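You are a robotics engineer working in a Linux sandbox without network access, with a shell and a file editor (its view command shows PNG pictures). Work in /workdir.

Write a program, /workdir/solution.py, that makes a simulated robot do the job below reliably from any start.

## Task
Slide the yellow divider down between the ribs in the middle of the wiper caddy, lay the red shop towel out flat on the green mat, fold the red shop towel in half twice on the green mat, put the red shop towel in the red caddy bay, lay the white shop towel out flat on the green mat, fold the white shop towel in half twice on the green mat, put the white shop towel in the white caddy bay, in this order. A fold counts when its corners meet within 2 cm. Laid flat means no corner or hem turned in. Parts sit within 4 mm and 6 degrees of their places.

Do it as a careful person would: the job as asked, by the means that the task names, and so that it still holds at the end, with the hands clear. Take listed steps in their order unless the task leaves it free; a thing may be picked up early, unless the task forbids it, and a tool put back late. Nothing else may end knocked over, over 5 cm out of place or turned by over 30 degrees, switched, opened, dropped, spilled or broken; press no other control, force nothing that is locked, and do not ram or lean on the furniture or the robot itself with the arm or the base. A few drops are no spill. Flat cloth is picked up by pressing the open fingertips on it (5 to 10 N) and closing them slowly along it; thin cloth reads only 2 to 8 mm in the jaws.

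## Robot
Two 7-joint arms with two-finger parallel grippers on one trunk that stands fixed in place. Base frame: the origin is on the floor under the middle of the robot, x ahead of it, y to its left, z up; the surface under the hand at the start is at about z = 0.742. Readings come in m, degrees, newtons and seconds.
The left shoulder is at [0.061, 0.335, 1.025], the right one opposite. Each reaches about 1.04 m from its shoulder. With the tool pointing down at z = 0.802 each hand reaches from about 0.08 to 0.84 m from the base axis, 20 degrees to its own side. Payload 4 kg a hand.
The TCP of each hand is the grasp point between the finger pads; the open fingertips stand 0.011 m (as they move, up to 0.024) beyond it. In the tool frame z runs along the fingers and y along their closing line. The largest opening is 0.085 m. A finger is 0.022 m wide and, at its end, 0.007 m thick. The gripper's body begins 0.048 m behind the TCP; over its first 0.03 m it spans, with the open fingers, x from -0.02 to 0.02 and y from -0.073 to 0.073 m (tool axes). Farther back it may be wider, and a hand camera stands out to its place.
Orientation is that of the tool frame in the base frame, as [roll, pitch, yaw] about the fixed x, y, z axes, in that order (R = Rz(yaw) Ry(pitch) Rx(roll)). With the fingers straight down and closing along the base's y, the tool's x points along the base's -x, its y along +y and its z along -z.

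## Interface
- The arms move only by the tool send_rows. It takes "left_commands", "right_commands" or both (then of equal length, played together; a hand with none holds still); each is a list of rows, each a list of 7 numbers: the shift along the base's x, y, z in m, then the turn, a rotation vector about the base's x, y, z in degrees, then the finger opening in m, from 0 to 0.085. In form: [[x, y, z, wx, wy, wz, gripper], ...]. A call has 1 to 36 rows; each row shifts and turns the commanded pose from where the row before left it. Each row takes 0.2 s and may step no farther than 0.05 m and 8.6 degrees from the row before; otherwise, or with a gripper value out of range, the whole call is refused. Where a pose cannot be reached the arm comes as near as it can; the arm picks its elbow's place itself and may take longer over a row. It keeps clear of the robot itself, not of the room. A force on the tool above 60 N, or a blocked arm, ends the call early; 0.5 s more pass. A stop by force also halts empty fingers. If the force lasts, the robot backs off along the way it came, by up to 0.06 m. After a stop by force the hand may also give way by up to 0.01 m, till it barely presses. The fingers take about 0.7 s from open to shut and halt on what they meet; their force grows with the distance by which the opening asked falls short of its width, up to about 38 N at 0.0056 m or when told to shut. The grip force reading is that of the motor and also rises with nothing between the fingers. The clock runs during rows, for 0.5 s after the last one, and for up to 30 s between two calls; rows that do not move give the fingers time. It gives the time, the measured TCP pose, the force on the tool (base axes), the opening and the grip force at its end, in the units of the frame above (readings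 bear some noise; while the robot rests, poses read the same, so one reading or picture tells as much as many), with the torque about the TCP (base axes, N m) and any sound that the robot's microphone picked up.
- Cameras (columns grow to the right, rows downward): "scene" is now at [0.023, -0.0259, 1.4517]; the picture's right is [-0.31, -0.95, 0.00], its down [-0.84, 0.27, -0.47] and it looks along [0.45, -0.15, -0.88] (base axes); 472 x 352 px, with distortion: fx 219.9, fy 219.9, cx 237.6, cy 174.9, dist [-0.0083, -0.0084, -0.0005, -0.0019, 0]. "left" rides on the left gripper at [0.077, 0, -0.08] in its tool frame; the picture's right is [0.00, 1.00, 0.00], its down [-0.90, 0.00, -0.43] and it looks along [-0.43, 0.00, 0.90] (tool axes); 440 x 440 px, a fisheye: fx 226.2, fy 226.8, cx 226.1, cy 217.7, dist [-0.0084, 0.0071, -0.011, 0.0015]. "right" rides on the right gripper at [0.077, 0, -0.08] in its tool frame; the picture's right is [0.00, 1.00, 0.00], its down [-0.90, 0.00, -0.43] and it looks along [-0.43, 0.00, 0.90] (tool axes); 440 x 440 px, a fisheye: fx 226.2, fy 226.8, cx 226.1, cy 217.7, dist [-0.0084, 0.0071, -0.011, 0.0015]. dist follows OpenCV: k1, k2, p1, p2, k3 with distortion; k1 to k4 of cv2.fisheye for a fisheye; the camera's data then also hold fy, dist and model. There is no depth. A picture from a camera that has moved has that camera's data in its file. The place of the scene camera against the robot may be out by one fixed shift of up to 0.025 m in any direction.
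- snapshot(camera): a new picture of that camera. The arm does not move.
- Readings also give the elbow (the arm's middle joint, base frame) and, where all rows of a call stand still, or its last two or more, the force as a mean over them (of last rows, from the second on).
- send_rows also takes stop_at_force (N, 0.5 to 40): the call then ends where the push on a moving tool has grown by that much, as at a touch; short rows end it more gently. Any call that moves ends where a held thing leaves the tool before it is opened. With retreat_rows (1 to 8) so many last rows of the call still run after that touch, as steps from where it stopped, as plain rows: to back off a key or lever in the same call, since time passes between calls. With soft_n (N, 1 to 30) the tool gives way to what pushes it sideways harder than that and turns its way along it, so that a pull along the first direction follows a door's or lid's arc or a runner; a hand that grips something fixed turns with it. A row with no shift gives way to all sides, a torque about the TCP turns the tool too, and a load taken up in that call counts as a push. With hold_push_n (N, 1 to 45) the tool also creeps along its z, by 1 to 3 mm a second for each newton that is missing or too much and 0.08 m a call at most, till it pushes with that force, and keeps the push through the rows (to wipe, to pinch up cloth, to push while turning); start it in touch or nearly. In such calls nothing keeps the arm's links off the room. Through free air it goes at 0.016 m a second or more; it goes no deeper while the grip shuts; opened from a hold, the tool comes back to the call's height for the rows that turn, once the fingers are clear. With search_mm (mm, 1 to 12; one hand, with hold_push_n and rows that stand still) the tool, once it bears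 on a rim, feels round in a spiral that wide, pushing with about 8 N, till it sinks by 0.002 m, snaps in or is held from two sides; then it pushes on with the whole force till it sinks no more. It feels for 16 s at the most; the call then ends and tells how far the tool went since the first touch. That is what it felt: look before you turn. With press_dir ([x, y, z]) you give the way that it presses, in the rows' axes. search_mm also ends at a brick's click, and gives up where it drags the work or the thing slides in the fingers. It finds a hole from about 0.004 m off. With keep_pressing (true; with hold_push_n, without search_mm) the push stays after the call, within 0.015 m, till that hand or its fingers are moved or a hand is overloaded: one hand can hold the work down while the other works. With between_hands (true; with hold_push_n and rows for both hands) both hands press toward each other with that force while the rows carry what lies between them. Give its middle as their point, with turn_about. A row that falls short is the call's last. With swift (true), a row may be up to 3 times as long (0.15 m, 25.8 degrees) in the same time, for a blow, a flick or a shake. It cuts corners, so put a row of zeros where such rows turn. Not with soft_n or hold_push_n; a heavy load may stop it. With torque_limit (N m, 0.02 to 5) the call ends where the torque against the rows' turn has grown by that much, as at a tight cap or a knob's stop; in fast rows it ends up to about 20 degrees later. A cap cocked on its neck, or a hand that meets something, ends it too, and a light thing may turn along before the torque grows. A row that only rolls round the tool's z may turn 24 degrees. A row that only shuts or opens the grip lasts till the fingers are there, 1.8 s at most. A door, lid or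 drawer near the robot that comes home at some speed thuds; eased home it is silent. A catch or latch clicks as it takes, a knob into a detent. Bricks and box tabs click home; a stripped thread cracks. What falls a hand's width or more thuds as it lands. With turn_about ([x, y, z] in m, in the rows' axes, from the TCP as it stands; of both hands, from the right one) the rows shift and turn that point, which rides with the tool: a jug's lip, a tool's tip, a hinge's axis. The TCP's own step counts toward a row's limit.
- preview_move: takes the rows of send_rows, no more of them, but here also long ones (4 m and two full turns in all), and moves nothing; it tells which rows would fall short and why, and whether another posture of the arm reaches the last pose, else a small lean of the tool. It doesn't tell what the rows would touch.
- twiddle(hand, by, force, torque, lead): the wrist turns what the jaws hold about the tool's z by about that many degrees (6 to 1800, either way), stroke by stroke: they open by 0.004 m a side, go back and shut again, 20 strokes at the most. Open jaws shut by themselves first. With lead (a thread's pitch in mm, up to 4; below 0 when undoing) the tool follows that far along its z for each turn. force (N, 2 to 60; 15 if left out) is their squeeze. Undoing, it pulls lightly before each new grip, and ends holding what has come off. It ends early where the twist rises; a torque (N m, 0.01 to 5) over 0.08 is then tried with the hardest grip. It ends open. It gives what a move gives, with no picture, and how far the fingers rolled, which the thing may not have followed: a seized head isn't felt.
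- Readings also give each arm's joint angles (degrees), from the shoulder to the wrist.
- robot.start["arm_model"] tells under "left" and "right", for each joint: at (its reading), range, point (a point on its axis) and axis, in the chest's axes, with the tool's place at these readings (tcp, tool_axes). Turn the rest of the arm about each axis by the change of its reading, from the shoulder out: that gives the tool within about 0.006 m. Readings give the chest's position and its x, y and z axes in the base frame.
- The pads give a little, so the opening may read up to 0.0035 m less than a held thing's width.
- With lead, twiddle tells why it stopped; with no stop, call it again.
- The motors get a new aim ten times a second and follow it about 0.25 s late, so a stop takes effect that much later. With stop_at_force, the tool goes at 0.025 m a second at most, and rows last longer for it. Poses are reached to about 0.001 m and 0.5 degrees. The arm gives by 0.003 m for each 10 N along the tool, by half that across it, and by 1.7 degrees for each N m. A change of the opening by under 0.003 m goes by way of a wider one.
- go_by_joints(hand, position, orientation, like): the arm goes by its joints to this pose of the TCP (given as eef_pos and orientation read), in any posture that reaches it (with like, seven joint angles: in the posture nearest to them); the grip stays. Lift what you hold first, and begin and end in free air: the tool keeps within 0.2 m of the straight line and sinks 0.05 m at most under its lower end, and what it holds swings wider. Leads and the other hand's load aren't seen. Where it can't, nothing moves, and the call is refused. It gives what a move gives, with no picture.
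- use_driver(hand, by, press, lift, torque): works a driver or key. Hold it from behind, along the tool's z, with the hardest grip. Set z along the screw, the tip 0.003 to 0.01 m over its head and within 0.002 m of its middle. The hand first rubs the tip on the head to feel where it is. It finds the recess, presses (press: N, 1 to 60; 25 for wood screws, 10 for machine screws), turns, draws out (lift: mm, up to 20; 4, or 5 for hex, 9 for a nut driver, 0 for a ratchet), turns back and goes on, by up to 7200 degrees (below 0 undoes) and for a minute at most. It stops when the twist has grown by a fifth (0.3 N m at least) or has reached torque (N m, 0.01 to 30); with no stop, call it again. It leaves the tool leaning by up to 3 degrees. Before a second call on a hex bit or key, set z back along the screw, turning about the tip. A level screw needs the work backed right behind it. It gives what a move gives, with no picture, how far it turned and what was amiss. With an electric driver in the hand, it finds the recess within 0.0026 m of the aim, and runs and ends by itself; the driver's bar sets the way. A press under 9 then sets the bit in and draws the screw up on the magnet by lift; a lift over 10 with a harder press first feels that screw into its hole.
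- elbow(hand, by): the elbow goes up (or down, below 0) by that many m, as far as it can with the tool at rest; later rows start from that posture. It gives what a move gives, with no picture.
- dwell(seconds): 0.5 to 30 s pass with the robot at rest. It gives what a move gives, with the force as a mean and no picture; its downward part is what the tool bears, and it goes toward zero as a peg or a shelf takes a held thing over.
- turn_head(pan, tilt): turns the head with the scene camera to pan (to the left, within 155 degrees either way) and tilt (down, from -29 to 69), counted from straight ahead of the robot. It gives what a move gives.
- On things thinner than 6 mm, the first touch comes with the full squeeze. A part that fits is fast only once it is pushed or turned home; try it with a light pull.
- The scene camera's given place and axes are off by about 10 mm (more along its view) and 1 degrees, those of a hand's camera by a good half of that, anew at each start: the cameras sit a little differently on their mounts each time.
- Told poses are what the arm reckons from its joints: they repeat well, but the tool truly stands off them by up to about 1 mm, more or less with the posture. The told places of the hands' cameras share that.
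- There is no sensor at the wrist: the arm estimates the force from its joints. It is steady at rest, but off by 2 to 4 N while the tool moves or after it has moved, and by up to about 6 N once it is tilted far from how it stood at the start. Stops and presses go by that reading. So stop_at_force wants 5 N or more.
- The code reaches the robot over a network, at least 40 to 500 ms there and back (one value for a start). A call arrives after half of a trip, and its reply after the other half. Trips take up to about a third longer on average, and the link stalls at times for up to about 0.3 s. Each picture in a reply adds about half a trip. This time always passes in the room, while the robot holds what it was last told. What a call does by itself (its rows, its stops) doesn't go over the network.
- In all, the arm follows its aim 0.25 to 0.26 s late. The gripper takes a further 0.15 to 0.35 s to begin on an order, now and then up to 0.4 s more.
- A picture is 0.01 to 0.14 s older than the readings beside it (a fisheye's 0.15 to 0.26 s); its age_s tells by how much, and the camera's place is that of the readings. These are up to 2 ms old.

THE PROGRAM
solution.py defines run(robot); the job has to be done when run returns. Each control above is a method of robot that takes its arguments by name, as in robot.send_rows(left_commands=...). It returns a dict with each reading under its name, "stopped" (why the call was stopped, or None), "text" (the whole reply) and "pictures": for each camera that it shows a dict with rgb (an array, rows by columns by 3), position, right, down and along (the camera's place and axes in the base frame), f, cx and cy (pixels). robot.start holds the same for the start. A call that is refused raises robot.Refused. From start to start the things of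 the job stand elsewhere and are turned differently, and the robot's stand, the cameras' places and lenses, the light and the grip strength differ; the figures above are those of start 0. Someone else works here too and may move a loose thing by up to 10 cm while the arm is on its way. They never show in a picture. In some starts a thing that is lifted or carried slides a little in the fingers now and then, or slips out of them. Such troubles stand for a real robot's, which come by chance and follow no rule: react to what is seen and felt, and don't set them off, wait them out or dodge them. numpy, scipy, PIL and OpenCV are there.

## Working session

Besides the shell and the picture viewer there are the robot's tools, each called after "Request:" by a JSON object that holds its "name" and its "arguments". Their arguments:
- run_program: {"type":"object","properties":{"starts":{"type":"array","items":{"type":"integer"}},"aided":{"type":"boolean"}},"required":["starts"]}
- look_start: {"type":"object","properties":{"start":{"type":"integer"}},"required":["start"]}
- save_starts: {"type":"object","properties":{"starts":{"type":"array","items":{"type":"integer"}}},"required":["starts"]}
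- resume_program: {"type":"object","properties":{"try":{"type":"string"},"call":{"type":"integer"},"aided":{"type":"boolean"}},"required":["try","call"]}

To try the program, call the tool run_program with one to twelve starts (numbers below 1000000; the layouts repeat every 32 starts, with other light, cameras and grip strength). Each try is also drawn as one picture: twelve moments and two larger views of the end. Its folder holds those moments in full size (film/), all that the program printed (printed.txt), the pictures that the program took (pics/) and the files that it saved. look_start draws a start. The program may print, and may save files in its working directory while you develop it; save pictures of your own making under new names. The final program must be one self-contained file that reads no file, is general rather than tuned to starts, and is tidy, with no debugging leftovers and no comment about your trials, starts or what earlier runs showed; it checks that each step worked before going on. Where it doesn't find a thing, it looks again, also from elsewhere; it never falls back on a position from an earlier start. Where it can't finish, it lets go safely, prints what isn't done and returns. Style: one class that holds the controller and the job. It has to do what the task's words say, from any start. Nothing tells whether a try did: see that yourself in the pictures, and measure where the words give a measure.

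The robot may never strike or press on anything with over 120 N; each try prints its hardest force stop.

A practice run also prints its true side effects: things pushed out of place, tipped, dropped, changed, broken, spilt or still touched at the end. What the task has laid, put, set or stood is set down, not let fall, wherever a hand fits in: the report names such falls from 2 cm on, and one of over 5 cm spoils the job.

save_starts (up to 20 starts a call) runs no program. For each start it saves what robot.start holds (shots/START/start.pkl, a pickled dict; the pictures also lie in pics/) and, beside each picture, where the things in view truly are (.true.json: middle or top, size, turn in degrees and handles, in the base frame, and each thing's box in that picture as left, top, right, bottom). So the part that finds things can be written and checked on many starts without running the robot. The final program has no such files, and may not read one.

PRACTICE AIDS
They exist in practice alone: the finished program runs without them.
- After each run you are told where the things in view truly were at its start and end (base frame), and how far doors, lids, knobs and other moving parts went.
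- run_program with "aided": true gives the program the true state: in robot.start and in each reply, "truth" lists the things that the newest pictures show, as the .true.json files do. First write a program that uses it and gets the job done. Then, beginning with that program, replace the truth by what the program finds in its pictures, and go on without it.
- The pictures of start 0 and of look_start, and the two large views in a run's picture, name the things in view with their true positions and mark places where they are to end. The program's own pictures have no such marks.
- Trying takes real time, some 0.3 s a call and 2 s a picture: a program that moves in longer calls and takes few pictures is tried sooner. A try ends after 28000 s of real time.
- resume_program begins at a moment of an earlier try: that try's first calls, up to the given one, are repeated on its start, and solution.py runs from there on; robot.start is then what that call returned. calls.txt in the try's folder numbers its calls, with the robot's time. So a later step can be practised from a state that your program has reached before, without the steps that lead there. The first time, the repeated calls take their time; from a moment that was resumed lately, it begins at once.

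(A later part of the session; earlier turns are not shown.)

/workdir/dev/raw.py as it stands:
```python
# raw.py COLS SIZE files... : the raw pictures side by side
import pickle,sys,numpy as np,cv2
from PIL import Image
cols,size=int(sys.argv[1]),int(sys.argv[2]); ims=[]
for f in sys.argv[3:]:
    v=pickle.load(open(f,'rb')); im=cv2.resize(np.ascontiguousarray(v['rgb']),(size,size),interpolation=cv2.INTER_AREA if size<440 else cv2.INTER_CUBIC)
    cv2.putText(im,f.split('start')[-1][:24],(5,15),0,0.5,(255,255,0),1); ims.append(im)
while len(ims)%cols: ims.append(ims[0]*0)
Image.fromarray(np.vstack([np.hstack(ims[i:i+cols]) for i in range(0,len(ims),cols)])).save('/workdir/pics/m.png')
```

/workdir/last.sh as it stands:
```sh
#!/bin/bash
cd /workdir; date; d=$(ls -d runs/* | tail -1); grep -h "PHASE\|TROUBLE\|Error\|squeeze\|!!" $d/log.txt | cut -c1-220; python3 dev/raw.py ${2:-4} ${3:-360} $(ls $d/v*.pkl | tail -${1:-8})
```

```bash
cd /workdir && cat src/60_spread.py
```

```text
    # ------------------------------------------------------------------ pinching cloth

    def bite(self, outline, corner, outward, inward, tail):
        """Where the jaws' middle goes at a corner, with up to `tail` of cloth beyond the outer
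        finger. The jaws close along `outward`, and `inward` leads from the corner along that hem."""
        offsets = np.arange(0.05, -0.15, -0.002)
        for aside in np.arange(0.009, 0.06, 0.003):
            on = np.array([self.depth_in(outline, corner + aside * inward + k * outward) > 0 for k in offsets])
            hem = int(np.argmax(on))
            spare = 0.002 * np.argmin(np.r_[on[hem:], False]) - PINCH_GAP - 0.006
            if spare >= 0.005:
                return corner + (aside + 0.004) * inward + (offsets[hem] - min(tail, spare) - PINCH_GAP / 2) * outward
        return corner + 0.025 * (inward - outward)

    @staticmethod
    def fingertip(gap):
        """How far the fingertips stand beyond the TCP at this opening."""
        return FINGERTIP - 0.013 * (gap / OPEN) ** 2.5

    def tip_of(self, pose):
        return pose[:3] + self.rotation(pose).apply([0.0, 0.0, self.fingertip(pose[6])])

    def touching(self, hand, at, yaws, gap=PINCH_GAP, liked=0.0, tilt=(0.0, 0.0)):
        """The pose that sets both fingertips down at `at`. To reach it the hand may lean, but only
        about the jaws' closing line, since both fingers have to bear on the cloth."""
        poses = []
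        for lean, yaw in itertools.product(sorted(range(-24, 46, 3), key=lambda lean: abs(lean - liked)), yaws):
            pose = np.r_[at, MAT_Z + 0.003, yaw, lean * self.unit(yaw) + tilt, gap]
            pose[:3] -= self.rotation(pose).apply([0.0, 0.0, self.fingertip(gap)])
            edge = np.clip(lean / 10, -1, 1) * FINGER_WIDTH / 2 * np.cos(np.radians(lean))
            pose[:3] += np.r_[-0.6 * edge * self.unit(yaw), FINGER_WIDTH / 2 * abs(np.sin(np.radians(lean)))]
            poses.append(pose)
        return min(poses, key=lambda pose: max(self.overreach(hand, pose), 0.003))

    def still_there(self, hand, colour, outline):
        """Whether the hand's camera sees the towel where its outline was."""
        rgb, seen, places = self.top_view(self.shoot(hand), self.aim[hand], 0.09, MAT_Z + 0.006, 0.004)
        depth = np.apply_along_axis(lambda point: self.depth_in(outline, point), 2, places)
        bare = (self.mask_of(rgb, "table") | self.mask_of(rgb, "green"))[seen & (depth > 0.008)]
        cloth = self.mask_of(rgb, colour)[seen & (depth < -0.015) & (depth > -0.03)]
        return bare.sum() <= 0.1 * bare.size and cloth.sum() <= 0.35 * cloth.size

    def pinch(self, colour, outline, grasps, push=8.0, drift=(0.0, 0.0)):
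        """Presses the open fingertips of one or both hands on the cloth and draws them together."""
        self.set_on(colour, outline, grasps)
        self.squeeze(grasps, push, drift)

    def set_on(self, colour, outline, grasps, waiting=None):
        """Sets the open fingertips down on the towel, after a look whether it has been moved."""
        goals = {hand: self.altered(grasps[hand], by=[0.0, 0.0, 0.06]) if hand in grasps else self.parking(hand)
                 for hand in HANDS if not self.holds_cloth(hand)}
        self.fly(settle=1, **{**goals, **(waiting or {})})
        if not self.still_there(next(iter(grasps)), colour, outline):
            raise RuntimeError(f"the {colour} towel was not where it had been seen")
        self.move({**{hand: self.altered(pose, by=[0.0, 0.0, 0.012]) for hand, pose in grasps.items()}, "step": 0.02},
                  {**grasps, "step": 0.006})

    def squeeze(self, grasps, push, drift=(0.0, 0.0)):
        """Shuts the jaws slowly while they press on the cloth, then eases off and grips firmly."""
        width = max(self.aim[hand][6] for hand in grasps)
        for settle in (4, 1, 1):
            gap = max(map(self.gap, grasps))
            legs = [{**self.raised(grasps, 0.0, gap), "rows": settle}]
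            for left in np.linspace(gap, 0.0, max(int(gap / SQUEEZE_STEP), 1) + 1)[1:]:
                shift = np.r_[np.multiply(drift, (gap - left) / width), self.fingertip(left) - self.fingertip(gap)]
                legs.append({hand: self.altered(self.aim[hand], by=shift, gap=left) for hand in grasps})
            if self.attempt(*legs, hold_push_n=push, press_dir=DOWN) or max(map(self.gap, grasps)) < 0.012:
                break
        self.take_hold(grasps)
        if min(map(self.gap, grasps)) < 0.001:
            raise RuntimeError("a pinch caught nothing")

    def take_hold(self, hands):
        """Eases the shut fingers off the mat and makes them grip firmly."""
        eased = {hand: self.altered(self.aim[hand], z=self.measured(hand)[2] + 0.001, gap=0.0) for hand in hands}
        self.let_go({**eased, "rows": 2})
        for _ in range(2):
            weak = [hand for hand in hands if self.now[hand + "_grasp_force"] < 13]
            if weak:
                self.attempt({hand: self.altered(eased[hand], gap=self.gap(hand) + 0.0032) for hand in weak},
                             {hand: eased[hand] for hand in weak})
        for hand in hands:
            self.aim[hand][6] = 0.0

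    def scoop(self, hand, colour, outline, edge, way, width, beyond, lean, push, drift):
        """Takes all layers at an edge that faces `way`: the inner finger holds them down, and the
        outer one scrapes over the mat from `beyond` the edge and curls them up."""
        out = self.unit(way)
        for _ in range(2):
            edge = edge + self.depth_in(outline, edge) * out
        yaw = self.nearest_turn(way + 90, 100 * SIDE[hand], 180)
        grasp = self.touching(hand, edge - (width / 2 - beyond) * out, [yaw], width, tilt=lean * out)
        self.pinch(colour, outline, {hand: grasp}, push, -drift * (width / 2 - 0.003) * out)

    def holds_cloth(self, hand):
        return self.aim[hand][6] == 0.0 and self.gap(hand) > 0.0008

    def raised(self, hands, height, gap=None):
        return {hand: self.altered(self.aim[hand], by=[0.0, 0.0, height], gap=gap) for hand in hands}

    def carry(self, *legs):
        """Moves with cloth in the jaws, and checks that it is still there."""
        hands = [hand for hand in HANDS if any(hand in leg for leg in legs)]
        if not self.attempt(*legs) or min(map(self.gap, hands)) < 0.0008:
            raise RuntimeError(self.now["stopped"] or "the cloth could not be carried there")

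    def let_go(self, *legs, **options):
        """Plays legs in which the jaws give up the cloth, also past a stop for that very reason."""
        for leg in legs:
            if not self.attempt(leg, **options) and "left the tool" in (self.now["stopped"] or ""):
                self.attempt(leg, **options)

    # ------------------------------------------------------------------ spreading with one hand

    def towel_place(self):
        """Where on the mat a flat towel is best in reach of both hands."""
        return self.on_mat(np.clip((0.533 - self.mat[0]) / 3, -0.015, 0.015), np.clip(-self.mat[1] / 5, 0.0, 0.028))

    def tip_grasp(self, hand, outline, tip, outward, inward):
        outward = self.unit(self.bearing(outward))
        across = self.unit(self.nearest_turn(self.bearing(outward) + 90, self.bearing(inward), 180))
        yaws = [self.nearest_turn(self.bearing(outward) + 90, turn * SIDE[hand], 180) for turn in (80, 160)]
        return self.touching(hand, self.bite(outline, tip, outward, across, 0.006), yaws)

    def drag(self, colour, outline):
        """Draws the towel onto the mat by its leading corner, which pulls the hems there straight."""
        middle = outline.mean(axis=0)
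        hand = "left" if middle[1] > self.mat[1] - 0.03 else "right"
        lead = -SIDE[hand] * self.unit(self.mat[2] + 90)
        way = 1 if (middle - self.mat[:2]) @ self.unit(self.mat[2]) < 0.08 else -1
        ahead = way * self.unit(self.mat[2])
        corner = max(self.corners_of(outline), key=lambda point: point @ (ahead + lead))
        outward = self.unit(self.bearing(corner - middle)) + 0.7 * lead
        self.pinch(colour, outline, {hand: self.tip_grasp(hand, outline, corner, outward, -ahead)})
        self.carry({**self.raised([hand], 0.05), "step": 0.025})
        end = self.towel_place() + (0.09 - 0.015 * way) * ahead + 0.115 * lead
        entry = end - 0.235 * lead + np.clip((self.aim[hand][:2] - end) @ ahead, -0.2, 0.0) * ahead
        self.trail(hand, entry, 0.09, end)

    def shake_out(self, colour, outline, shunned):
        """Lifts the bunched towel by a tip till it hangs free, and trails it over the mat."""
        middle, choices = outline.mean(axis=0), []
        for hand, tip in itertools.product(HANDS, self.corners_of(outline)):
            grasp = self.tip_grasp(hand, outline, tip, tip - middle, self.mat[:2] - tip)
            score = np.linalg.norm(tip - middle) + (tip - middle) @ [-0.1, 0.1] + 0.02 * SIDE[hand]
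            score -= 20 * self.overreach(hand, grasp) + max(self.overhang(tip[None]), 0.0)
            score -= 0.1 * sum(np.linalg.norm(tip - place) < 0.03 for place in shunned)
            choices.append((score, hand, grasp, tip))
        _, hand, grasp, tip = max(choices, key=lambda choice: choice[0])
        shunned.append(tip)
        self.pinch(colour, outline, {hand: grasp})
        self.carry({**self.raised([hand], 0.15), "step": 0.03})
        self.hang_and_trail(hand)

    def hang_and_trail(self, hand):
        start, end = (0.26, -0.16) if hand == "left" else (-0.18, 0.21)
        left = self.unit(self.mat[2] + 90)
        self.trail(hand, self.towel_place() + start * left, 0.39, self.towel_place() + end * left)

    def trail(self, hand, entry, height, end):
        """Takes what the hand holds from over `entry` down to `end`, and lets it go there."""
        path = [[*entry, TOUCH_Z + height], [*(0.77 * end + 0.23 * entry), TOUCH_Z + 0.05], [*end, TOUCH_Z + 0.006]]
        self.attempt(*({hand: self.reach(hand, point, self.aim[hand][3], 0.0), "step": 0.035} for point in path))
        if self.aim[hand][2] > TOUCH_Z + 0.03:
            self.attempt({hand: self.reach(hand, path[-1], self.aim[hand][3], 0.0), "step": 0.035})
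        self.let_go({**self.raised([hand], 0.0, PINCH_GAP), "rows": 3})

    # ------------------------------------------------------------------ spreading with both hands

    @staticmethod
    def splay(spacing):
        """How far both hands lean apart at this spacing, so that their cameras stay clear."""
        return np.clip((0.235 - spacing) / 0.0034, 0.0, 24.0)

    def pair_places(self, ahead, spacing):
        middle = self.towel_place() + ahead * self.unit(self.mat[2])
        return {hand: middle + SIDE[hand] * spacing / 2 * self.unit(self.mat[2] + 90) for hand in HANDS}

    def pair_at(self, ahead, height, spacing, tilt=0.0):
        """Both hands side by side, `ahead` of the middle of the towel's place and this high over it."""
        yaws = {hand: self.mat[2] + 90 * SIDE[hand] for hand in HANDS}
        return {hand: self.reach(hand, [*at, TOUCH_Z + height], yaws[hand], 0.0,
                                 self.splay(spacing) * self.unit(yaws[hand]) + tilt * self.unit(self.mat[2]))
                for hand, at in self.pair_places(ahead, spacing).items()}

    def spacing_of(self, poses):
        """The distance between the fingertips of both hands in these poses."""
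        return np.linalg.norm((self.tip_of(poses["left"]) - self.tip_of(poses["right"]))[:2])

    def hem_grasps(self, outline, ends, way):
        """The pinches at the left and right ends of a far hem (way 1) or a near one (way -1)."""
        along = self.bearing(ends[0] - ends[1])
        places = [self.bite(outline, end, way * self.unit(along - 90), -SIDE[hand] * self.unit(along), TAIL)
                  for hand, end in zip(HANDS, ends)]
        splay = self.splay(np.linalg.norm(places[0] - places[1]))
        return {hand: self.touching(hand, at, [along - 90 + 90 * SIDE[hand]], liked=splay)
                for hand, at in zip(HANDS, places)}

    def choose_hem(self, outline, liked, shunned):
        """The way, the grasps and the middle of the edge that both hands can best take, or None."""
        choices = []
        for pair in itertools.combinations(self.corners_of(outline), 2):
            ends = np.array(sorted(pair, key=lambda point: -point[1]))
            along, length = self.bearing(ends[0] - ends[1]), np.linalg.norm(ends[0] - ends[1])
            if abs(along - 90) > 55 or length < 0.19 or self.overhang(ends) > 0.06:
                continue
            beyond = (outline - ends[0]) @ self.unit(along - 90)
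            way = 1 if beyond.max() < -beyond.min() else -1
            grasps = self.hem_grasps(outline, ends, way)
            tried = sum(np.linalg.norm(ends.mean(axis=0) - place) < 0.03 for place in shunned)
            if tried < 2 and self.spacing_of(grasps) > 0.16 and max(self.overreach(hand, grasps[hand]) for hand in HANDS) < 0.004:
                cost = abs(along - 90) / 45 + (way != liked) + abs(length - TOWEL_SIDE) / 0.05 + 0.5 * tried
                choices.append((cost + (way * beyond).max() / 0.05, way, grasps, ends.mean(axis=0)))
        return min(choices, key=lambda choice: choice[0])[1:] if choices else None

    def hang_and_lay(self, colour, outline, way, grasps):
        """Lifts the towel by two corners till it hangs free, draws it taut and lays it down."""
        spacing = self.spacing_of(grasps) - 0.012
        widest = TOWEL_SIDE - 0.023 if self.area_of(outline) > 0.8 * TOWEL_SIDE ** 2 else 0.36
        self.pinch(colour, outline, grasps)
        self.carry({**self.raised(HANDS, 0.03), "step": 0.015},
                   self.pair_at(0.0, 0.2, spacing), self.pair_at(-0.19 * way, 0.29, spacing), {"rows": 2})
        if spacing < widest:
            self.attempt({**self.pair_at(-0.19 * way, 0.29, widest), "step": 0.003}, stop_at_force=7)
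        spacing = self.spacing_of(self.aim) - 0.005
        tilt, retreat = LANDING
        self.carry({**self.pair_at(-0.19 * way, 0.26, spacing), "step": 0.02},
                   {**self.pair_at(0.02 * way, 0.055, spacing, -tilt * way), "step": 0.03},
                   {**self.pair_at((0.087 - TAIL + retreat) * way, TAIL + 0.004, spacing, -tilt * way), "step": 0.015},
                   {"rows": 1}, {**self.pair_at((0.087 - TAIL) * way, 0.003, spacing, -tilt * way), "step": 0.008})
        self.stroke_out(way, spacing)

    def stroke_out(self, way, spacing):
        """Presses the pinched hem on the mat and draws its pleat flat between the parting fingers."""
        def pressing(ahead, gap, wider=0.0):
            return {hand: self.touching(hand, at, [self.mat[2] + 90 * SIDE[hand]], gap, self.splay(spacing))
                    for hand, at in self.pair_places((ahead - TAIL) * way, spacing + wider).items()}

        self.carry(pressing(0.087, 0.0))
        self.attempt({**pressing(0.087, 0.0), "rows": 4}, {**pressing(0.125, 0.04, 0.003), "rows": 7, "ramp": True},
                     {**pressing(0.142, 0.068, 0.005), "rows": 6, "ramp": True}, {"rows": 2}, hold_push_n=7)
        self.let_go({**self.raised(HANDS, 0.03, 0.068), "step": 0.015})

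    def pull_apart(self, ends, length):
        """Presses a fingertip on each end of a diagonal and draws it out to this length."""
        along = self.unit(self.bearing(ends[0] - ends[1]))
        stroke = (length - np.linalg.norm(ends[0] - ends[1])) / 2

        def tips(out, height=0.0):
            return {hand: self.reach(hand, [*(end + SIDE[hand] * (out - 0.033) * along), TOUCH_Z + height], 90 * SIDE[hand], 0.0)
                    for hand, end in zip(HANDS, ends)}

        self.fly(**tips(0.0, 0.025))
        self.move({**tips(0.0), "step": 0.01})
        self.attempt({**tips(0.0), "rows": 4}, {**tips(stroke + 0.003), "step": 0.003}, {"rows": 1},
                     hold_push_n=8, press_dir=DOWN)
        self.move({**tips(stroke, -0.002)}, {**tips(stroke, 0.03), "step": 0.01})

    def square_up(self, colour, outline):
        """Draws out the short diagonal of a towel that lies askew; gives its new outline."""
        corners = self.corners_of(outline)
        short, long = sorted((corners[[0, 2]], corners[[1, 3]]), key=lambda ends: np.linalg.norm(ends[0] - ends[1]))
        if np.linalg.norm(long[0] - long[1]) - np.linalg.norm(short[0] - short[1]) < 0.012:
            return outline
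        self.pull_apart(short, 0.428)
        return self.locate_towel(colour, outline.mean(axis=0))

    def give_up_cloth(self):
        """Lays down on the mat whatever cloth the hands hold, and opens them."""
        holding = [hand for hand in HANDS if self.holds_cloth(hand)]
        raised = [hand for hand in holding if self.aim[hand][2] > TOUCH_Z + 0.05]
        if len(raised) == 1:
            hand, other = raised[0], OTHER[raised[0]]
            self.attempt({other: self.altered(self.aim[other], z=max(self.aim[other][2], TRAVEL_Z), gap=OPEN)})
            self.attempt({other: self.parking(other)})
            self.hang_and_trail(hand)
        elif raised:
            shift = self.towel_place() - (self.aim["left"][:2] + self.aim["right"][:2]) / 2
            self.attempt({**{hand: self.altered(self.aim[hand], by=shift, z=TOUCH_Z + 0.02) for hand in HANDS}, "step": 0.03})
        self.let_go({**{hand: self.altered(self.aim[hand], gap=max(self.aim[hand][6], PINCH_GAP))
                        for hand in HANDS}, "rows": 3})

    def spread(self, colour, outline):
        """Lays the towel out flat on the mat and gives its outline."""
        shunned, best, idle, way = [], 0.0, 0, 1
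        for turn in range(24):
            if self.unevenness(outline) < 1.0 + 0.05 * max(turn - 8, 0):
                outline = self.square_up(colour, outline)
                if self.unevenness(outline) < 1.15 + 0.05 * max(turn - 8, 0):
                    return outline
            openness = self.area_of(outline) / TOWEL_SIDE ** 2
            idle = 0 if openness > min(best + 0.03, 0.75) else idle + 1
            best = max(best, openness)
            hem = self.choose_hem(outline, way, shunned) if idle < 4 else None
            try:
                if hem is not None:
                    shunned.append(hem[2])
                    self.hang_and_lay(colour, outline, *hem[:2])
                elif self.overhang(outline.mean(axis=0)[None]) > 0.0:
                    self.drag(colour, outline)
                else:
                    best = 0.0
                    self.shake_out(colour, outline, shunned)
                place, way, shunned = self.towel_place(), 1 if hem is None else -hem[0], []
            except RuntimeError as trouble:
                print(f"Spreading the {colour} towel again: {trouble}")
                self.give_up_cloth()
                place = outline.mean(axis=0)
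            outline = self.locate_towel(colour, place)
        raise RuntimeError(f"the {colour} towel could not be laid flat")
```

```bash
cd /workdir && cat src/70_fold.py src/80_job.py src/90_run.py
```

```text
    # ------------------------------------------------------------------ folding

    def is_folded(self, outline, times):
        """Whether the outline is that of the towel folded neatly so many times on the mat."""
        if times == 0:
            return self.unevenness(outline) < 1.3
        size = np.sort(self.box_of(outline)[1])
        share = self.area_of(outline) * 2 ** times / TOWEL_SIDE ** 2
        excess = size - TOWEL_SIDE * np.array([0.5, 1 / times])
        return excess.min() > -0.02 and excess.max() < 0.03 and 0.85 < share < 1.15 and self.overhang(outline) < 0.0

    def line_grasps(self, outline, ends, lying, hold):
        """The pinches at both ends of a fold's line, which has the bearing `lying`."""
        grasps = {}
        for hand, end, inset, lean, turn in zip(HANDS, ends, hold["insets"], hold["leans"], hold["turns"]):
            at = end + SIDE[hand] * (self.depth_in(outline, end) - inset) * self.unit(lying)
            grasps[hand] = self.touching(hand, at, [lying + turn], hold["gap"], -lean)
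        return grasps

    def halve(self, lying, crease, along, hold):
        """Lifts the towel by the line between both hands, which has the bearing `lying`, till its halves
        hang together; trails them over the mat so that the line lands at `crease`, bearing `along`."""
        start = np.mean([self.tip_of(self.aim[hand])[:2] for hand in HANDS], axis=0)
        half = np.linalg.norm(self.tip_of(self.aim["left"]) - self.tip_of(self.aim["right"])) / 2 + TAUT
        drop = (TOWEL_SIDE - hold["gap"]) / 2

        def poses(middle, line, height, tilt=0.0, gap=0.0):
            return {hand: self.reach(hand, [*(middle + SIDE[hand] * half * self.unit(line)), TOUCH_Z + height + 0.0002 * lean],
                                     line + turn, gap, tilt * self.unit(line + 90) + SIDE[hand] * lean * self.unit(line))
                    for hand, lean, turn in zip(HANDS, hold["leans"], hold["turns"])}

        def trailing(behind, *rest):
            return poses(crease - behind * self.unit(along + 90), along, *rest)

        self.carry({**poses(start, lying, 0.04), "step": 0.012}, {**poses(start, lying, drop + 0.015), "step": 0.02},
                   {**trailing(FOLD_DRAG + drop + 0.08, drop + 0.028), "step": 0.025}, {"rows": 3})
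        self.carry({**trailing(FOLD_DRAG + drop + 0.01, drop - 0.008), "step": 0.015},
                   {**trailing(FOLD_DRAG + drop / 2, drop / 2 + 0.003, FOLD_TILT / 2), "step": 0.015},
                   {**trailing(FOLD_DRAG + 0.015, 0.025, FOLD_TILT), "step": 0.015},
                   {**trailing(0.015, 0.012, FOLD_TILT), "step": 0.012}, {**trailing(0.0, 0.006, FOLD_TILT), "step": 0.01})
        self.let_go({**trailing(0.0, 0.009, FOLD_TILT, 0.021), "rows": 3, "ramp": True},
                    {**trailing(-0.028, 0.042, FOLD_TILT, 0.021), "step": 0.01})
        self.move(self.raised(HANDS, 0.07))
        self.fly(left=self.parking("left"))
        return crease - (drop - TOWEL_SIDE / 4) * self.unit(along + 90)

    def fold_once(self, colour, outline):
        """Halves the flat towel into a strip that runs from left to right, hems away from the robot."""
        far_left, near_left, near_right, far_right = self.corners_of(outline)
        crease = self.on_mat(np.clip(0.485 - self.mat[0], -0.12, 0.02), np.clip(-0.04 - self.mat[1], -0.02, 0.02))
        ends = (near_left + far_left) / 2, (near_right + far_right) / 2
        lying = self.bearing(ends[0] - ends[1])
        self.pinch(colour, outline, self.line_grasps(outline, ends, lying, FIRST_FOLD))
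        return self.locate_towel(colour, self.halve(lying, crease, self.mat[2] + 90, FIRST_FOLD), 0.3)

    def fold_again(self, colour, outline):
        """Halves the strip into a square whose new crease faces the caddy. A flat lower layer would
        slip under the pinch at the hems, so the other hand first raises a ridge that runs up to it."""
        far_left, near_left, near_right, far_right = self.corners_of(outline)
        crease = self.on_mat(np.clip(0.537 - self.mat[0], -0.08, 0.08), np.clip(-0.11 - self.mat[1], -0.13, 0.045))
        lying = self.nearest_turn(self.bearing(far_left + near_left - far_right - near_right) + 90, 180.0)
        hem = (far_left + far_right) / 2
        grasps = self.line_grasps(outline, (hem + 0.14 * self.unit(lying), hem), lying, SECOND_FOLD)
        self.set_on(colour, outline, grasps)
        self.attempt({"right": grasps["right"], "rows": 4}, hold_push_n=8, press_dir=DOWN, keep_pressing=True)
        self.squeeze({"left": grasps["left"]}, 10.0)
        span = self.spacing_of(self.aim)
        nearer = (np.sqrt(span ** 2 - RIDGE ** 2) - span) * self.unit(lying)
        self.carry({"left": self.altered(self.aim["left"], by=[*nearer, RIDGE]), "step": 0.01}, {"rows": 1})
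        self.squeeze({"right": grasps["right"]}, 12.0)
        return self.locate_towel(colour, self.halve(lying, crease, self.mat[2] + 180, SECOND_FOLD), 0.22)

    # ------------------------------------------------------------------ stowing

    def bay(self, colour):
        return self.caddy[:2] + BAY_OFFSET * (1 if colour == "red" else -1) * self.unit(self.caddy[2])

    def stow(self, colour, outline):
        """Lifts the folded towel by its last crease and trails it over the rim into its bay."""
        middle, size, way = self.box_of(outline, self.mat[2] - 90)
        out = self.unit(way)
        edge = middle + size[0] / 2 * out + STOW_ASIDE * self.unit(way + 90)
        edge += self.depth_in(outline, edge) * out
        grasp = self.touching("right", edge - (STOW_GAP / 2 - STOW_BEYOND) * out, [way - 90], STOW_GAP, tilt=2.5 * out)
        self.pinch(colour, outline, {"right": grasp}, 10.0, -STOW_DRIFT * (STOW_GAP / 2 - 0.003) * out)
        start = self.tip_of(self.aim["right"])[:2]
        ahead, aside = (start - middle) @ out, (start - middle) @ self.unit(way + 90)

        def pose(at, heading, height, gap=0.0):
            return {"right": self.reach("right", [*at, TOUCH_Z + height], heading - 90, gap)}

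        def at_bay(behind, *rest):
            heading = self.nearest_turn(self.caddy[2], -90.0, 90)
            return pose(self.bay(colour) + (ahead - behind) * self.unit(heading) + aside * self.unit(heading + 90), heading, *rest)

        self.carry({**pose(start - 0.005 * out, way, 0.04), "step": 0.012},
                   {**pose(start - 0.04 * out, way, 0.11), "step": 0.02},
                   {**pose(start - 0.06 * out, way, 0.16), "step": 0.02})
        self.carry({**at_bay(0.19, 0.16), "step": 0.02}, {"rows": 2})
        self.carry({**at_bay(0.14, 0.13), "step": 0.012}, {**at_bay(0.07, 0.08), "step": 0.012},
                   {**at_bay(0.0, 0.04), "step": 0.012}, {**at_bay(-0.02, 0.012), "step": 0.008},
                   {**at_bay(-0.014, 0.006), "step": 0.008})
        self.let_go({**at_bay(-0.016, 0.006, 0.022), "rows": 5, "ramp": True}, {**at_bay(-0.016, 0.06, 0.022), "step": 0.01})
        self.look("right", self.looking_at("right", self.bay(colour), 0.22))

    # ------------------------------------------------------------------ the job

    def get_bearings(self):
        self.find_mat()
        for hand in HANDS:
            self.unwind(hand)
        for hand in HANDS:
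            self.calibrate(hand)

    def put_away(self, colour):
        """Spreads, folds and stows a towel. A failed step is repeated if it left the towel as it
        was; otherwise the towel is spread again."""
        steps = (self.spread, self.fold_once, self.fold_again, self.stow)
        outline, done = self.locate_towel(colour), 0
        for _ in range(20):
            try:
                if done == 3:
                    self.locate_caddy()
                result = steps[done](colour, outline)
                if done == 3:
                    return
                outline, done = result, done + 1
            except RuntimeError as trouble:
                print(f"Taking up the {colour} towel again: {trouble}")
                self.give_up_cloth()
                outline = self.locate_towel(colour, outline.mean(axis=0))
            if done and not self.is_folded(outline, done - 1):
                done = 0
        raise RuntimeError(f"the {colour} towel did not come out neatly folded")

    def withdraw(self):
        """Lets go of what the hands hold and takes them clear of the work."""
        if self.mat is not None:
            self.give_up_cloth()
        try:
            self.fly(**{hand: self.parking(hand) for hand in HANDS})
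        except RuntimeError as trouble:
            print(f"The hands could not be parked: {trouble}")

    def work(self):
        parts = [("finding the mat", self.get_bearings), ("fitting the divider", self.insert_divider),
                 ("spreading, folding and stowing the red towel", lambda: self.put_away("red")),
                 ("spreading, folding and stowing the white towel", lambda: self.put_away("white"))]
        failures = 0
        while parts and failures < 6:
            name, part = parts[0]
            try:
                part()
                parts, failures = parts[1:], 0
            except (RuntimeError, self.robot.Refused) as trouble:
                print(f"Trouble with {name}: {trouble}")
                failures += 1
                self.withdraw()
        self.withdraw()
        print("Not done: " + "; ".join(name for name, _ in parts) if parts else "The job is done.")


def run(robot):
    TowelJob(robot).work()
```

```bash
cd /workdir && cat src/00_head.py src/10_motion.py src/50_towel.py
```

```text
"""Fits the divider into the wiper caddy, then spreads, folds and stows both shop towels."""
import itertools

import cv2
import numpy as np
from scipy.ndimage import gaussian_filter1d
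from scipy.optimize import least_squares
from scipy.spatial.transform import Rotation

HANDS = ("left", "right")
SIDE = {"left": 1.0, "right": -1.0}
OTHER = {"left": "right", "right": "left"}

# The robot (m). A pose is [x, y, z, yaw, lean x, lean y, opening]: the yaw turns the hand that
# points straight down, and the lean (degrees) tips its wrist toward +x or +y.
SHOULDER = np.array([0.06, 0.33, 1.025])
WRIST_TO_TCP = 0.31
WRIST_RANGE = (0.275, 0.718)
POINTING_DOWN = Rotation.from_euler("xyz", [180, 0, 180], degrees=True)
PARKED_JOINTS = [-30.0, 21.0, 0.0, 87.0, 0.0, 72.0, 120.0]
DOWN = [0.0, 0.0, -1.0]
OPEN = 0.085
FINGERTIP = 0.024
FINGER_WIDTH = 0.022

# The things (m).
MAT_Z = 0.742
TABLE_Z = MAT_Z - 0.002
TRAVEL_Z = MAT_Z + 0.13
MAT_SIZE = np.array([0.365, 0.4])
TOWEL_SIDE = 0.298
TOUCH_Z = MAT_Z + FINGERTIP + 0.003
PINCH_GAP = 0.045
TAIL = 0.014
LANDING = (30.0, 0.004)
TAUT = 0.004
# How each fold's line is held: the jaws' opening, and for the left and the right hand the distance
# from the towel's edge and the lean away from the other hand; the hands' turn against the line.
FIRST_FOLD = {"gap": 0.045, "insets": (0.014, 0.014), "leans": (0.0, 0.0), "turns": (0.0, -180.0)}
SECOND_FOLD = {"gap": 0.04, "insets": (0.02, 0.012), "leans": (18.0, 6.0), "turns": (-180.0, -360.0)}
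RIDGE = 0.04
FOLD_DRAG = 0.03
FOLD_TILT = 30.0
STOW_GAP = 0.04
STOW_BEYOND = 0.007
STOW_ASIDE = 0.012
STOW_DRIFT = 1.1
SQUEEZE_STEP = 0.005
DIVIDER_SIZE = np.array([0.194, 0.006, 0.06])
DIVIDER_CORNERS = np.array(list(itertools.product((-0.5, 0.5), repeat=3))) * DIVIDER_SIZE
# How freely a fit shifts (m) and turns (degrees) the divider on its length, thickness and height.
STANDING = np.array([0.03, 0.03, 0.0003, 0.2, 0.2, 10.0])
LOOSE = np.array([0.03, 0.03, 0.03, 30.0, 15.0, 15.0])
HELD = np.array([0.02, 0.003, 0.0001, 0.1, 0.05, 1.0])
SEATED = np.array([0.003, 0.0005, 0.02, 0.1, 3.0, 0.1])
CADDY_FLOOR_Z = TABLE_Z + 0.004
CADDY_RIM_Z = TABLE_Z + 0.045
SEATED_Z = CADDY_FLOOR_Z + DIVIDER_SIZE[2] / 2
CADDY_SIZE = np.array([0.4, 0.204])
BAY_OFFSET = 0.1
LABEL_SIZE = np.array([0.165, 0.17])

# Colours as log(R/G) and log(B/G), counted from the table top's.
TABLE_TINT = np.array([0.2, -0.28])
TINTS = (("table", (0.0, 0.0)), ("green", (-0.57, 0.04)), ("red", (0.5, 0.22)),
         ("white", (-0.18, 0.26)), ("yellow", (0.03, -0.8)), ("yellow", (-0.17, -0.27)))


class TowelJob:
    """Moves the two arms, reads their cameras and does the job step by step.

    A step that goes wrong raises RuntimeError; the caller makes the hands safe and tries again.
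    """

    def __init__(self, robot):
        self.robot = robot
        self.now = robot.start
        self.aim = {hand: self.measured(hand, 0.0, OPEN) for hand in HANDS}
        self.mount_error = {hand: np.zeros(6) for hand in HANDS}
        self.survey = []
        self.mat = None
        self.caddy = None

    # ------------------------------------------------------------------ poses

    @staticmethod
    def rotation(pose):
        lean = Rotation.from_rotvec([-pose[5], pose[4], 0.0], degrees=True)
        return lean * Rotation.from_euler("z", pose[3], degrees=True) * POINTING_DOWN

    @staticmethod
    def unit(degrees):
        return np.array([np.cos(np.radians(degrees)), np.sin(np.radians(degrees))])

    @staticmethod
    def bearing(vector):
        return float(np.degrees(np.arctan2(vector[1], vector[0])))

    @staticmethod
    def nearest_turn(angle, to, period=360.0):
        return angle + period * np.round((to - angle) / period)

    @staticmethod
    def altered(pose, by=(0.0, 0.0, 0.0), z=None, gap=None):
        pose = np.array(pose, float)
        pose[:len(by)] += by
        if z is not None:
            pose[2] = z
        if gap is not None:
            pose[6] = gap
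        return pose

    def pose_of(self, at, rotation, near_yaw, gap):
        up = -rotation.apply([0.0, 0.0, 1.0])
        lean = np.degrees(np.arccos(np.clip(up[2], -1, 1))) * up[:2] / (np.hypot(*up[:2]) + 1e-12)
        pose = np.r_[at, 0.0, lean, gap]
        yaw = (self.rotation(pose).inv() * rotation).as_rotvec(degrees=True)[2]
        pose[3] = self.nearest_turn(-yaw, near_yaw)
        return pose

    def measured(self, hand, near_yaw=None, gap=None):
        rotation = Rotation.from_euler("xyz", self.now[hand + "_orientation"], degrees=True)
        if near_yaw is None:
            near_yaw, gap = self.aim[hand][3], self.aim[hand][6]
        return self.pose_of(self.now[hand + "_eef_pos"], rotation, near_yaw, gap)

    @staticmethod
    def tipping(axis):
        """The least rotation that takes the vertical onto the line of this axis."""
        hinge = np.cross([0.0, 0.0, np.sign(axis[2])], axis)
        return Rotation.from_rotvec(hinge / np.sinc(np.arccos(min(abs(axis[2]), 1.0)) / np.pi))

    def turned(self, pose, turn, about):
        return self.pose_of(about + turn.apply(pose[:3] - about), turn * self.rotation(pose), pose[3], pose[6])

    def backed_off(self, pose, distance):
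        return self.altered(pose, by=self.rotation(pose).apply([0.0, 0.0, -distance]))

    def shortfall(self, hand, pose):
        """The shift that brings the wrist of this pose into the range that the arm serves."""
        arm = pose[:3] - self.rotation(pose).apply([0.0, 0.0, WRIST_TO_TCP]) - SHOULDER * [1.0, SIDE[hand], 1.0]
        length = np.linalg.norm(arm)
        return arm * (np.clip(length, *WRIST_RANGE) / length - 1.0)

    def overreach(self, hand, pose):
        return np.linalg.norm(self.shortfall(hand, pose))

    def within_reach(self, hand, pose):
        shift = self.shortfall(hand, pose)
        return self.altered(pose, by=shift * max(1.0 - 0.006 / (np.linalg.norm(shift) + 1e-9), 0.0))

    def reach(self, hand, at, yaw, gap, lean=(0.0, 0.0), pivot=FINGERTIP):
        """An upright hand at `at`, leaned as far as it takes about a point `pivot` below its TCP."""
        inward = SHOULDER[:2] * [1.0, SIDE[hand]] - np.asarray(at[:2])
        inward /= np.linalg.norm(inward)
        poses = []
        for more in sorted(range(-20, 46), key=abs):
            pose = np.r_[at, yaw, lean + more * inward, gap]
            pose[:3] -= self.rotation(pose).apply([0.0, 0.0, pivot]) + [0.0, 0.0, pivot]
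            if not self.overreach(hand, pose):
                return pose
            poses.append(pose)
        return min(poses, key=lambda pose: self.overreach(hand, pose))

    def gap(self, hand):
        return self.now[hand + "_finger_gap"]

    def force(self, hand):
        return np.array(self.now[hand + "_wrist_force"])

    # ------------------------------------------------------------------ moving

    def plan(self, legs):
        """Cuts legs into rows of poses. A leg holds a pose for each hand that moves, and may hold
        `step` (m a row), `rows` (the least number) and `ramp` (the opening changes gradually)."""
        hands = [hand for hand in HANDS if any(hand in leg for leg in legs)]
        tracks = {hand: [self.aim[hand]] for hand in hands}
        for leg in legs:
            ends = {hand: (tracks[hand][-1], leg.get(hand, tracks[hand][-1])) for hand in hands}
            count = leg.get("rows", 1)
            for start, end in ends.values():
                turn = abs(end[3] - start[3]) + np.linalg.norm(end[4:6] - start[4:6])
                count = max(count, np.linalg.norm(end[:3] - start[:3]) / leg.get("step", 0.042),
                            turn / 8.2)
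            count = int(np.ceil(count))
            for hand, (start, end) in ends.items():
                for pose in np.linspace(start, end, count + 1)[1:]:
                    pose = self.within_reach(hand, pose) if hand in leg else pose
                    tracks[hand].append(pose if leg.get("ramp") else self.altered(pose, gap=end[6]))
        return tracks

    def rows_of(self, track):
        return [[*map(float, end[:3] - start[:3]),
                 *map(float, (self.rotation(end) * self.rotation(start).inv()).as_rotvec(degrees=True)),
                 float(np.clip(end[6], 0.0, OPEN))] for start, end in zip(track, track[1:])]

    def attempt(self, *legs, **options):
        """Plays the legs, and tells whether they were played to their end."""
        tracks = self.plan(legs)
        for first in range(0, len(next(iter(tracks.values()))) - 1, 36):
            parts = {hand: track[first:first + 37] for hand, track in tracks.items()}
            rows = {hand + "_commands": self.rows_of(part) for hand, part in parts.items()}
            self.now = self.robot.send_rows(**rows, **options)
            cut = bool(self.now["stopped"]) or "out of reach" in self.now["text"]
            for hand, part in parts.items():
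                self.follow(hand, part, cut, "hold_push_n" in options)
            if cut:
                return False
        return True

    def follow(self, hand, track, cut, pushed):
        """Keeps the aim in step with the robot's own commanded pose."""
        if cut:
            here = np.array(self.now[hand + "_eef_pos"])
            rotation = Rotation.from_euler("xyz", self.now[hand + "_orientation"], degrees=True)
            reached = min(track, key=lambda pose: np.linalg.norm(pose[:3] - here)
                          + 0.1 * (self.rotation(pose) * rotation.inv()).magnitude())
            self.aim[hand] = self.measured(hand, reached[3], reached[6])
            return
        self.aim[hand] = track[-1].copy()
        actual = self.measured(hand)
        if pushed:
            self.aim[hand][2] = actual[2] - 0.0008 * self.force(hand)[2]
        elif np.linalg.norm(self.force(hand)) < 3.5:
            if np.linalg.norm(actual[:3] - self.aim[hand][:3]) > 0.002:
                self.aim[hand][:3] = actual[:3]
            if np.linalg.norm(actual[3:6] - self.aim[hand][3:6]) > 0.8:
                self.aim[hand][3:6] = actual[3:6]

    def move(self, *legs, **options):
        if not self.attempt(*legs, **options):
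            raise RuntimeError(self.now["stopped"] or "a pose was out of reach")

    def parking(self, hand):
        """A pose out of the other arm's way."""
        return self.reach(hand, [0.45, 0.55 * SIDE[hand], MAT_Z + 0.27], 90.0 * SIDE[hand], OPEN)

    def unwind(self, hand):
        """Parks the hand by way of its joints, which brings the arm into its roomiest posture."""
        pose = self.parking(hand)
        orientation = self.rotation(pose).as_euler("xyz", degrees=True)
        try:
            self.now = self.robot.go_by_joints(hand=hand, position=pose[:3].tolist(),
                                               orientation=orientation.tolist(), like=PARKED_JOINTS)
        except self.robot.Refused:
            return
        self.aim[hand] = self.measured(hand, pose[3], self.aim[hand][6])

    def fly(self, settle=0, **goals):
        """Takes empty hands to their goals, rising clear of the things on the table first."""
        for last in (False, True):
            low = [hand for hand in goals if self.aim[hand][2] < TRAVEL_Z - 0.01]
            legs = [{hand: self.altered(self.aim[hand], z=TRAVEL_Z) for hand in low}] if low else []
            legs.append({hand: self.altered(goal, z=max(goal[2], TRAVEL_Z)) for hand, goal in goals.items()})
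            if any(goal[2] < TRAVEL_Z for goal in goals.values()):
                legs.append({**goals, "step": 0.03})
            if settle:
                legs.append({**goals, "rows": settle})
            if self.attempt(*legs):
                return
            if last or self.now["stopped"]:
                raise RuntimeError(self.now["stopped"] or "a pose was out of reach")
            self.attempt({hand: self.altered(self.aim[hand], z=max(self.aim[hand][2], TRAVEL_Z + 0.08))
                          for hand in goals})
            for hand in goals:
                self.unwind(hand)


    # ------------------------------------------------------------------ seeing the towels

    def towel_in(self, view, colour):
        """The outline of the towel that lies on the table or the mat, or None."""
        cell = 0.002
        rgb, seen, places = self.top_view(view, self.on_mat(0.1, 0.15), 0.55, MAT_Z + 0.002, cell)
        bare = (self.mask_of(rgb, "table") | self.mask_of(rgb, "green")) & seen
        room = np.zeros(seen.shape, np.uint8)
        for patch in self.patches(cv2.erode(bare.astype(np.uint8), np.ones((3, 3))))[:1]:
            cv2.fillConvexPoly(room, cv2.convexHull(cv2.findNonZero(patch.astype(np.uint8))), 1)
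        room = seen & (room > 0)
        if self.caddy is not None:
            away = self.unit(self.nearest_turn(self.caddy[2] + 90, self.bearing(self.caddy[:2] - self.mat[:2]), 180))
            room &= self.outside_box(places - 0.15 * away, self.caddy, CADDY_SIZE + 0.3) > 0.006
        cloth = (self.mask_of(rgb, colour) & room).astype(np.uint8)
        cloth = cv2.morphologyEx(cloth, cv2.MORPH_CLOSE, np.ones((3, 3)))
        cloth = cv2.morphologyEx(cloth, cv2.MORPH_OPEN, np.ones((2, 2)), anchor=(0, 0))
        for patch in self.patches(cloth, 0.008 / cell ** 2):
            rim = (cv2.dilate(patch.astype(np.uint8), np.ones((9, 9))) > 0) & ~patch
            if bare[rim].mean() > 0.5 and cloth[patch].mean() > 0.75 and patch.sum() * cell ** 2 < 0.11:
                return self.outline_of(view, patch, places)
        return None

    def outline_of(self, view, patch, places):
        """The border of a patch of the top view, each point moved onto the edge in the picture."""
        contour = cv2.findContours(patch.astype(np.uint8), cv2.RETR_EXTERNAL, cv2.CHAIN_APPROX_NONE)[0][0]
        points = places[contour[:, 0, 1], contour[:, 0, 0]]
        along = np.roll(points, -3, axis=0) - np.roll(points, 3, axis=0)
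        across = along[:, ::-1] * [1.0, -1.0] / (np.linalg.norm(along, axis=1, keepdims=True) + 1e-9)
        offsets = np.linspace(-0.007, 0.007, 29)
        probes = points[:, None] + offsets[:, None] * across[:, None]
        rgb, _ = self.sample(view, np.dstack([probes, np.full(probes.shape[:2], MAT_Z + 0.002)]))
        near, far = rgb[:, :3].mean(axis=1), rgb[:, -3:].mean(axis=1)
        share = np.einsum("ijk,ik->ij", rgb - near[:, None], far - near) / (np.sum((far - near) ** 2, axis=1) + 1e-6)[:, None]
        shifts = [np.interp(0.5, np.maximum.accumulate(row), offsets) for row in share]
        return gaussian_filter1d(points + np.clip(shifts, -0.004, 0.004)[:, None] * across, 0.7, axis=0, mode="wrap")

    def locate_towel(self, colour, place=None, height=0.38):
        """The towel's outline, seen from above."""
        def finder(view):
            return self.towel_in(view, colour)

        if place is None:
            place = self.search(finder, colour + " towel", self.survey[::-1]).mean(axis=0)
        return self.look_down_on(place, height, finder, colour + " towel")[1]

    @staticmethod
    def area_of(outline):
        return cv2.contourArea(np.float32(outline * 1000)) * 1e-6

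    @staticmethod
    def depth_in(outline, point):
        """How far a point lies inside an outline."""
        return cv2.pointPolygonTest(np.float32(outline * 1000), (1000 * float(point[0]), 1000 * float(point[1])), True) / 1000

    def corners_of(self, outline):
        """The largest quadrilateral in the outline's hull: far left, near left, near right, far right."""
        hull = outline[cv2.convexHull(np.float32(outline * 1000), returnPoints=False)[:, 0]]
        spans = hull[None] - hull[:, None]
        areas = spans[:, :, None, 0] * spans[:, None, :, 1] - spans[:, :, None, 1] * spans[:, None, :, 0]
        first, third = np.unravel_index(np.argmax(np.ptp(areas, axis=2)), areas.shape[:2])
        corners = hull[[first, np.argmin(areas[first, third]), third, np.argmax(areas[first, third])]]
        return max((np.roll(corners, -k, axis=0) for k in range(4)),
                   key=lambda c: (c[0] + c[1] - c[2] - c[3])[1] + (c[0] + c[3] - c[1] - c[2])[0])

    @staticmethod
    def sides_of(corners):
        return np.linalg.norm(corners - np.roll(corners, -1, axis=0), axis=1)

    def overhang(self, outline):
        """How far an outline stands out over the mat's edge."""
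        return self.outside_box(outline, self.mat, MAT_SIZE).max()

    def tip_angles(self, outline):
        """The angle of the outline at each of its four corners; one that is turned in is blunt."""
        ahead, behind = np.roll(outline, 7, axis=0) - outline, np.roll(outline, -7, axis=0) - outline
        cosines = np.sum(ahead * behind, axis=1) / np.linalg.norm(ahead, axis=1) / np.linalg.norm(behind, axis=1)
        return np.degrees(np.arccos([cosines[np.linalg.norm(outline - corner, axis=1) < 0.008].max()
                                     for corner in self.corners_of(outline)]))

    def unevenness(self, outline):
        """How far the outline is from the whole square on the mat; up to 1 the towel lies flat."""
        return max((TOWEL_SIDE - self.sides_of(self.corners_of(outline)).min()) / 0.015,
                   (TOWEL_SIDE - np.sqrt(self.area_of(outline))) / 0.0095,
                   (self.tip_angles(outline).max() - 90) / 28, 1.2 + self.overhang(outline) / 0.01)
```

Request:
{"name": "resume_program", "arguments": {"try": "070_start1", "call": 78, "aided": true}}

```text
start 1: the program ran to its end; ended at 263 s after 39 calls; force stops 0; side effects: none; picture: runs/084_start1/film.png
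truly, at the start (base frame, m): yellow divider middle [0.764, -0.128, 0.774], turned -91.0 degrees; red shop towel middle [0.404, 0.232, 0.754], its own corners [[0.333, 0.3, 0.747], [0.352, 0.215, 0.766], [0.497, 0.167, 0.741], [0.465, 0.313, 0.741]], 27% lying open; green mat top [0.483, -0.09, 0.742], turned -90.0 degrees; red caddy bay top [0.62, -0.425, 0.744], turned -90.0 degrees; white shop towel middle [0.653, 0.291, 0.751], its own corners [[0.562, 0.201, 0.741], [0.713, 0.191, 0.741], [0.751, 0.347, 0.741], [0.627, 0.369, 0.76]], 33% lying open; white caddy bay top [0.42, -0.425, 0.744], turned -90.0 degrees; wiper caddy middle [0.52, -0.425, 0.762], turned -90.0 degrees; divider rest middle [0.764, -0.128, 0.751], turned -91.0 degrees
truly, at the end (base frame, m): yellow divider middle [0.52, -0.424, 0.774], turned -90.0 degrees; red shop towel middle [0.493, -0.048, 0.75], its own corners [[0.443, 0.08, 0.75], [0.416, -0.013, 0.743], [0.564, 0.008, 0.743], [0.596, 0.017, 0.745]], 38% lying open; green mat top [0.483, -0.09, 0.742], turned -90.0 degrees; red caddy bay top [0.62, -0.425, 0.744], turned -90.0 degrees; white shop towel middle [0.653, 0.291, 0.751], its own corners [[0.562, 0.201, 0.741], [0.713, 0.191, 0.741], [0.751, 0.347, 0.741], [0.627, 0.37, 0.76]], 33% lying open; white caddy bay top [0.42, -0.425, 0.744], turned -90.0 degrees; divider rest middle [0.764, -0.128, 0.751], turned -91.0 degrees; wiper caddy middle [0.52, -0.425, 0.762], turned -90.0 degrees
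```

```bash
cd /workdir && ./last.sh 8 4 400
```

```text
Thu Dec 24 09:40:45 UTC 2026
PHASE {'kind': 'scoop', 'gap': 0.04, 'insets': (0.0, 0.022), 'leans': (35.0, 0.0), 'turns': (-90.0, -360.0), 'lift': 0.055, 'pull': 0.003, 'push': 12.0, 'width': 0.03, 'tilt': 0.5} {'side': -90, 'turn': -90, 'width': 0.0
   PHASE flat red t 0 sides [302. 294. 292. 300.] diag [426. 414.] z [1. 1. 1. 4.] top 0.75 open 0.99
[5] t=189.5 squeeze<pinch | l13 [0.4908, 0.059, 0.7672] F=[-0.7, 1.3, 8.8] gap=2.0 g=43.8 j7=35 | r13 [0.5059, -0.2061, 0.7674] F=[2.0, 1.2, 7.4] gap=1.7 g=43.6 j7=50
   PHASE F1 max 14 x [-14   0   6   8] y [-150 -149 147 152] z [  1   1   5   1] at [610 -67] top 0.759 0.53 gap 85.1 84.8
[18] t=221.7 squeeze<pinch | l10 [0.4888, -0.0688, 0.7672] F=[-4.0, 0.4, 12.6] gap=1.7 g=43.8 j7=42
   PHASE crease max 302 x [-12   2   4   6] y [-150 -148 146 152] z [  1   1   5   1] at [608 -66] top 0.76 0.5 gap 1.7 40.3
   PHASE ridge max 303 x [-12   1   4   6] y [-149 -149 145 153] z [  1   1   5   1] at [600 -66] top 0.815 0.45 gap 1.7 39.9
[28] t=238.8 squeeze<fold_again | r11 [0.5997, -0.066, 0.7676] F=[-4.4, -2.1, 12.7] gap=2.0 g=43.7 j7=-18
   PHASE pinched max 281 x [-11   3   5   3] y [-138 -134 129 143] z [  1   1   5   1] at [605 -65] top 0.814 0.43 gap 1.7 2.0
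   PHASE hanging max 164 x [-70  73  76 -79] y [-34   2  32   0] z [  1  32  34   0] at [506 113] top 0.92 0.18 gap 1.7 2.0
   PHASE F2 max 182 x [-89  59  91 -62] y [-36 -15  -6  57] z [  1   1   3   8] at [505  23] top 0.777 0.38 gap 85.1 85.1
```

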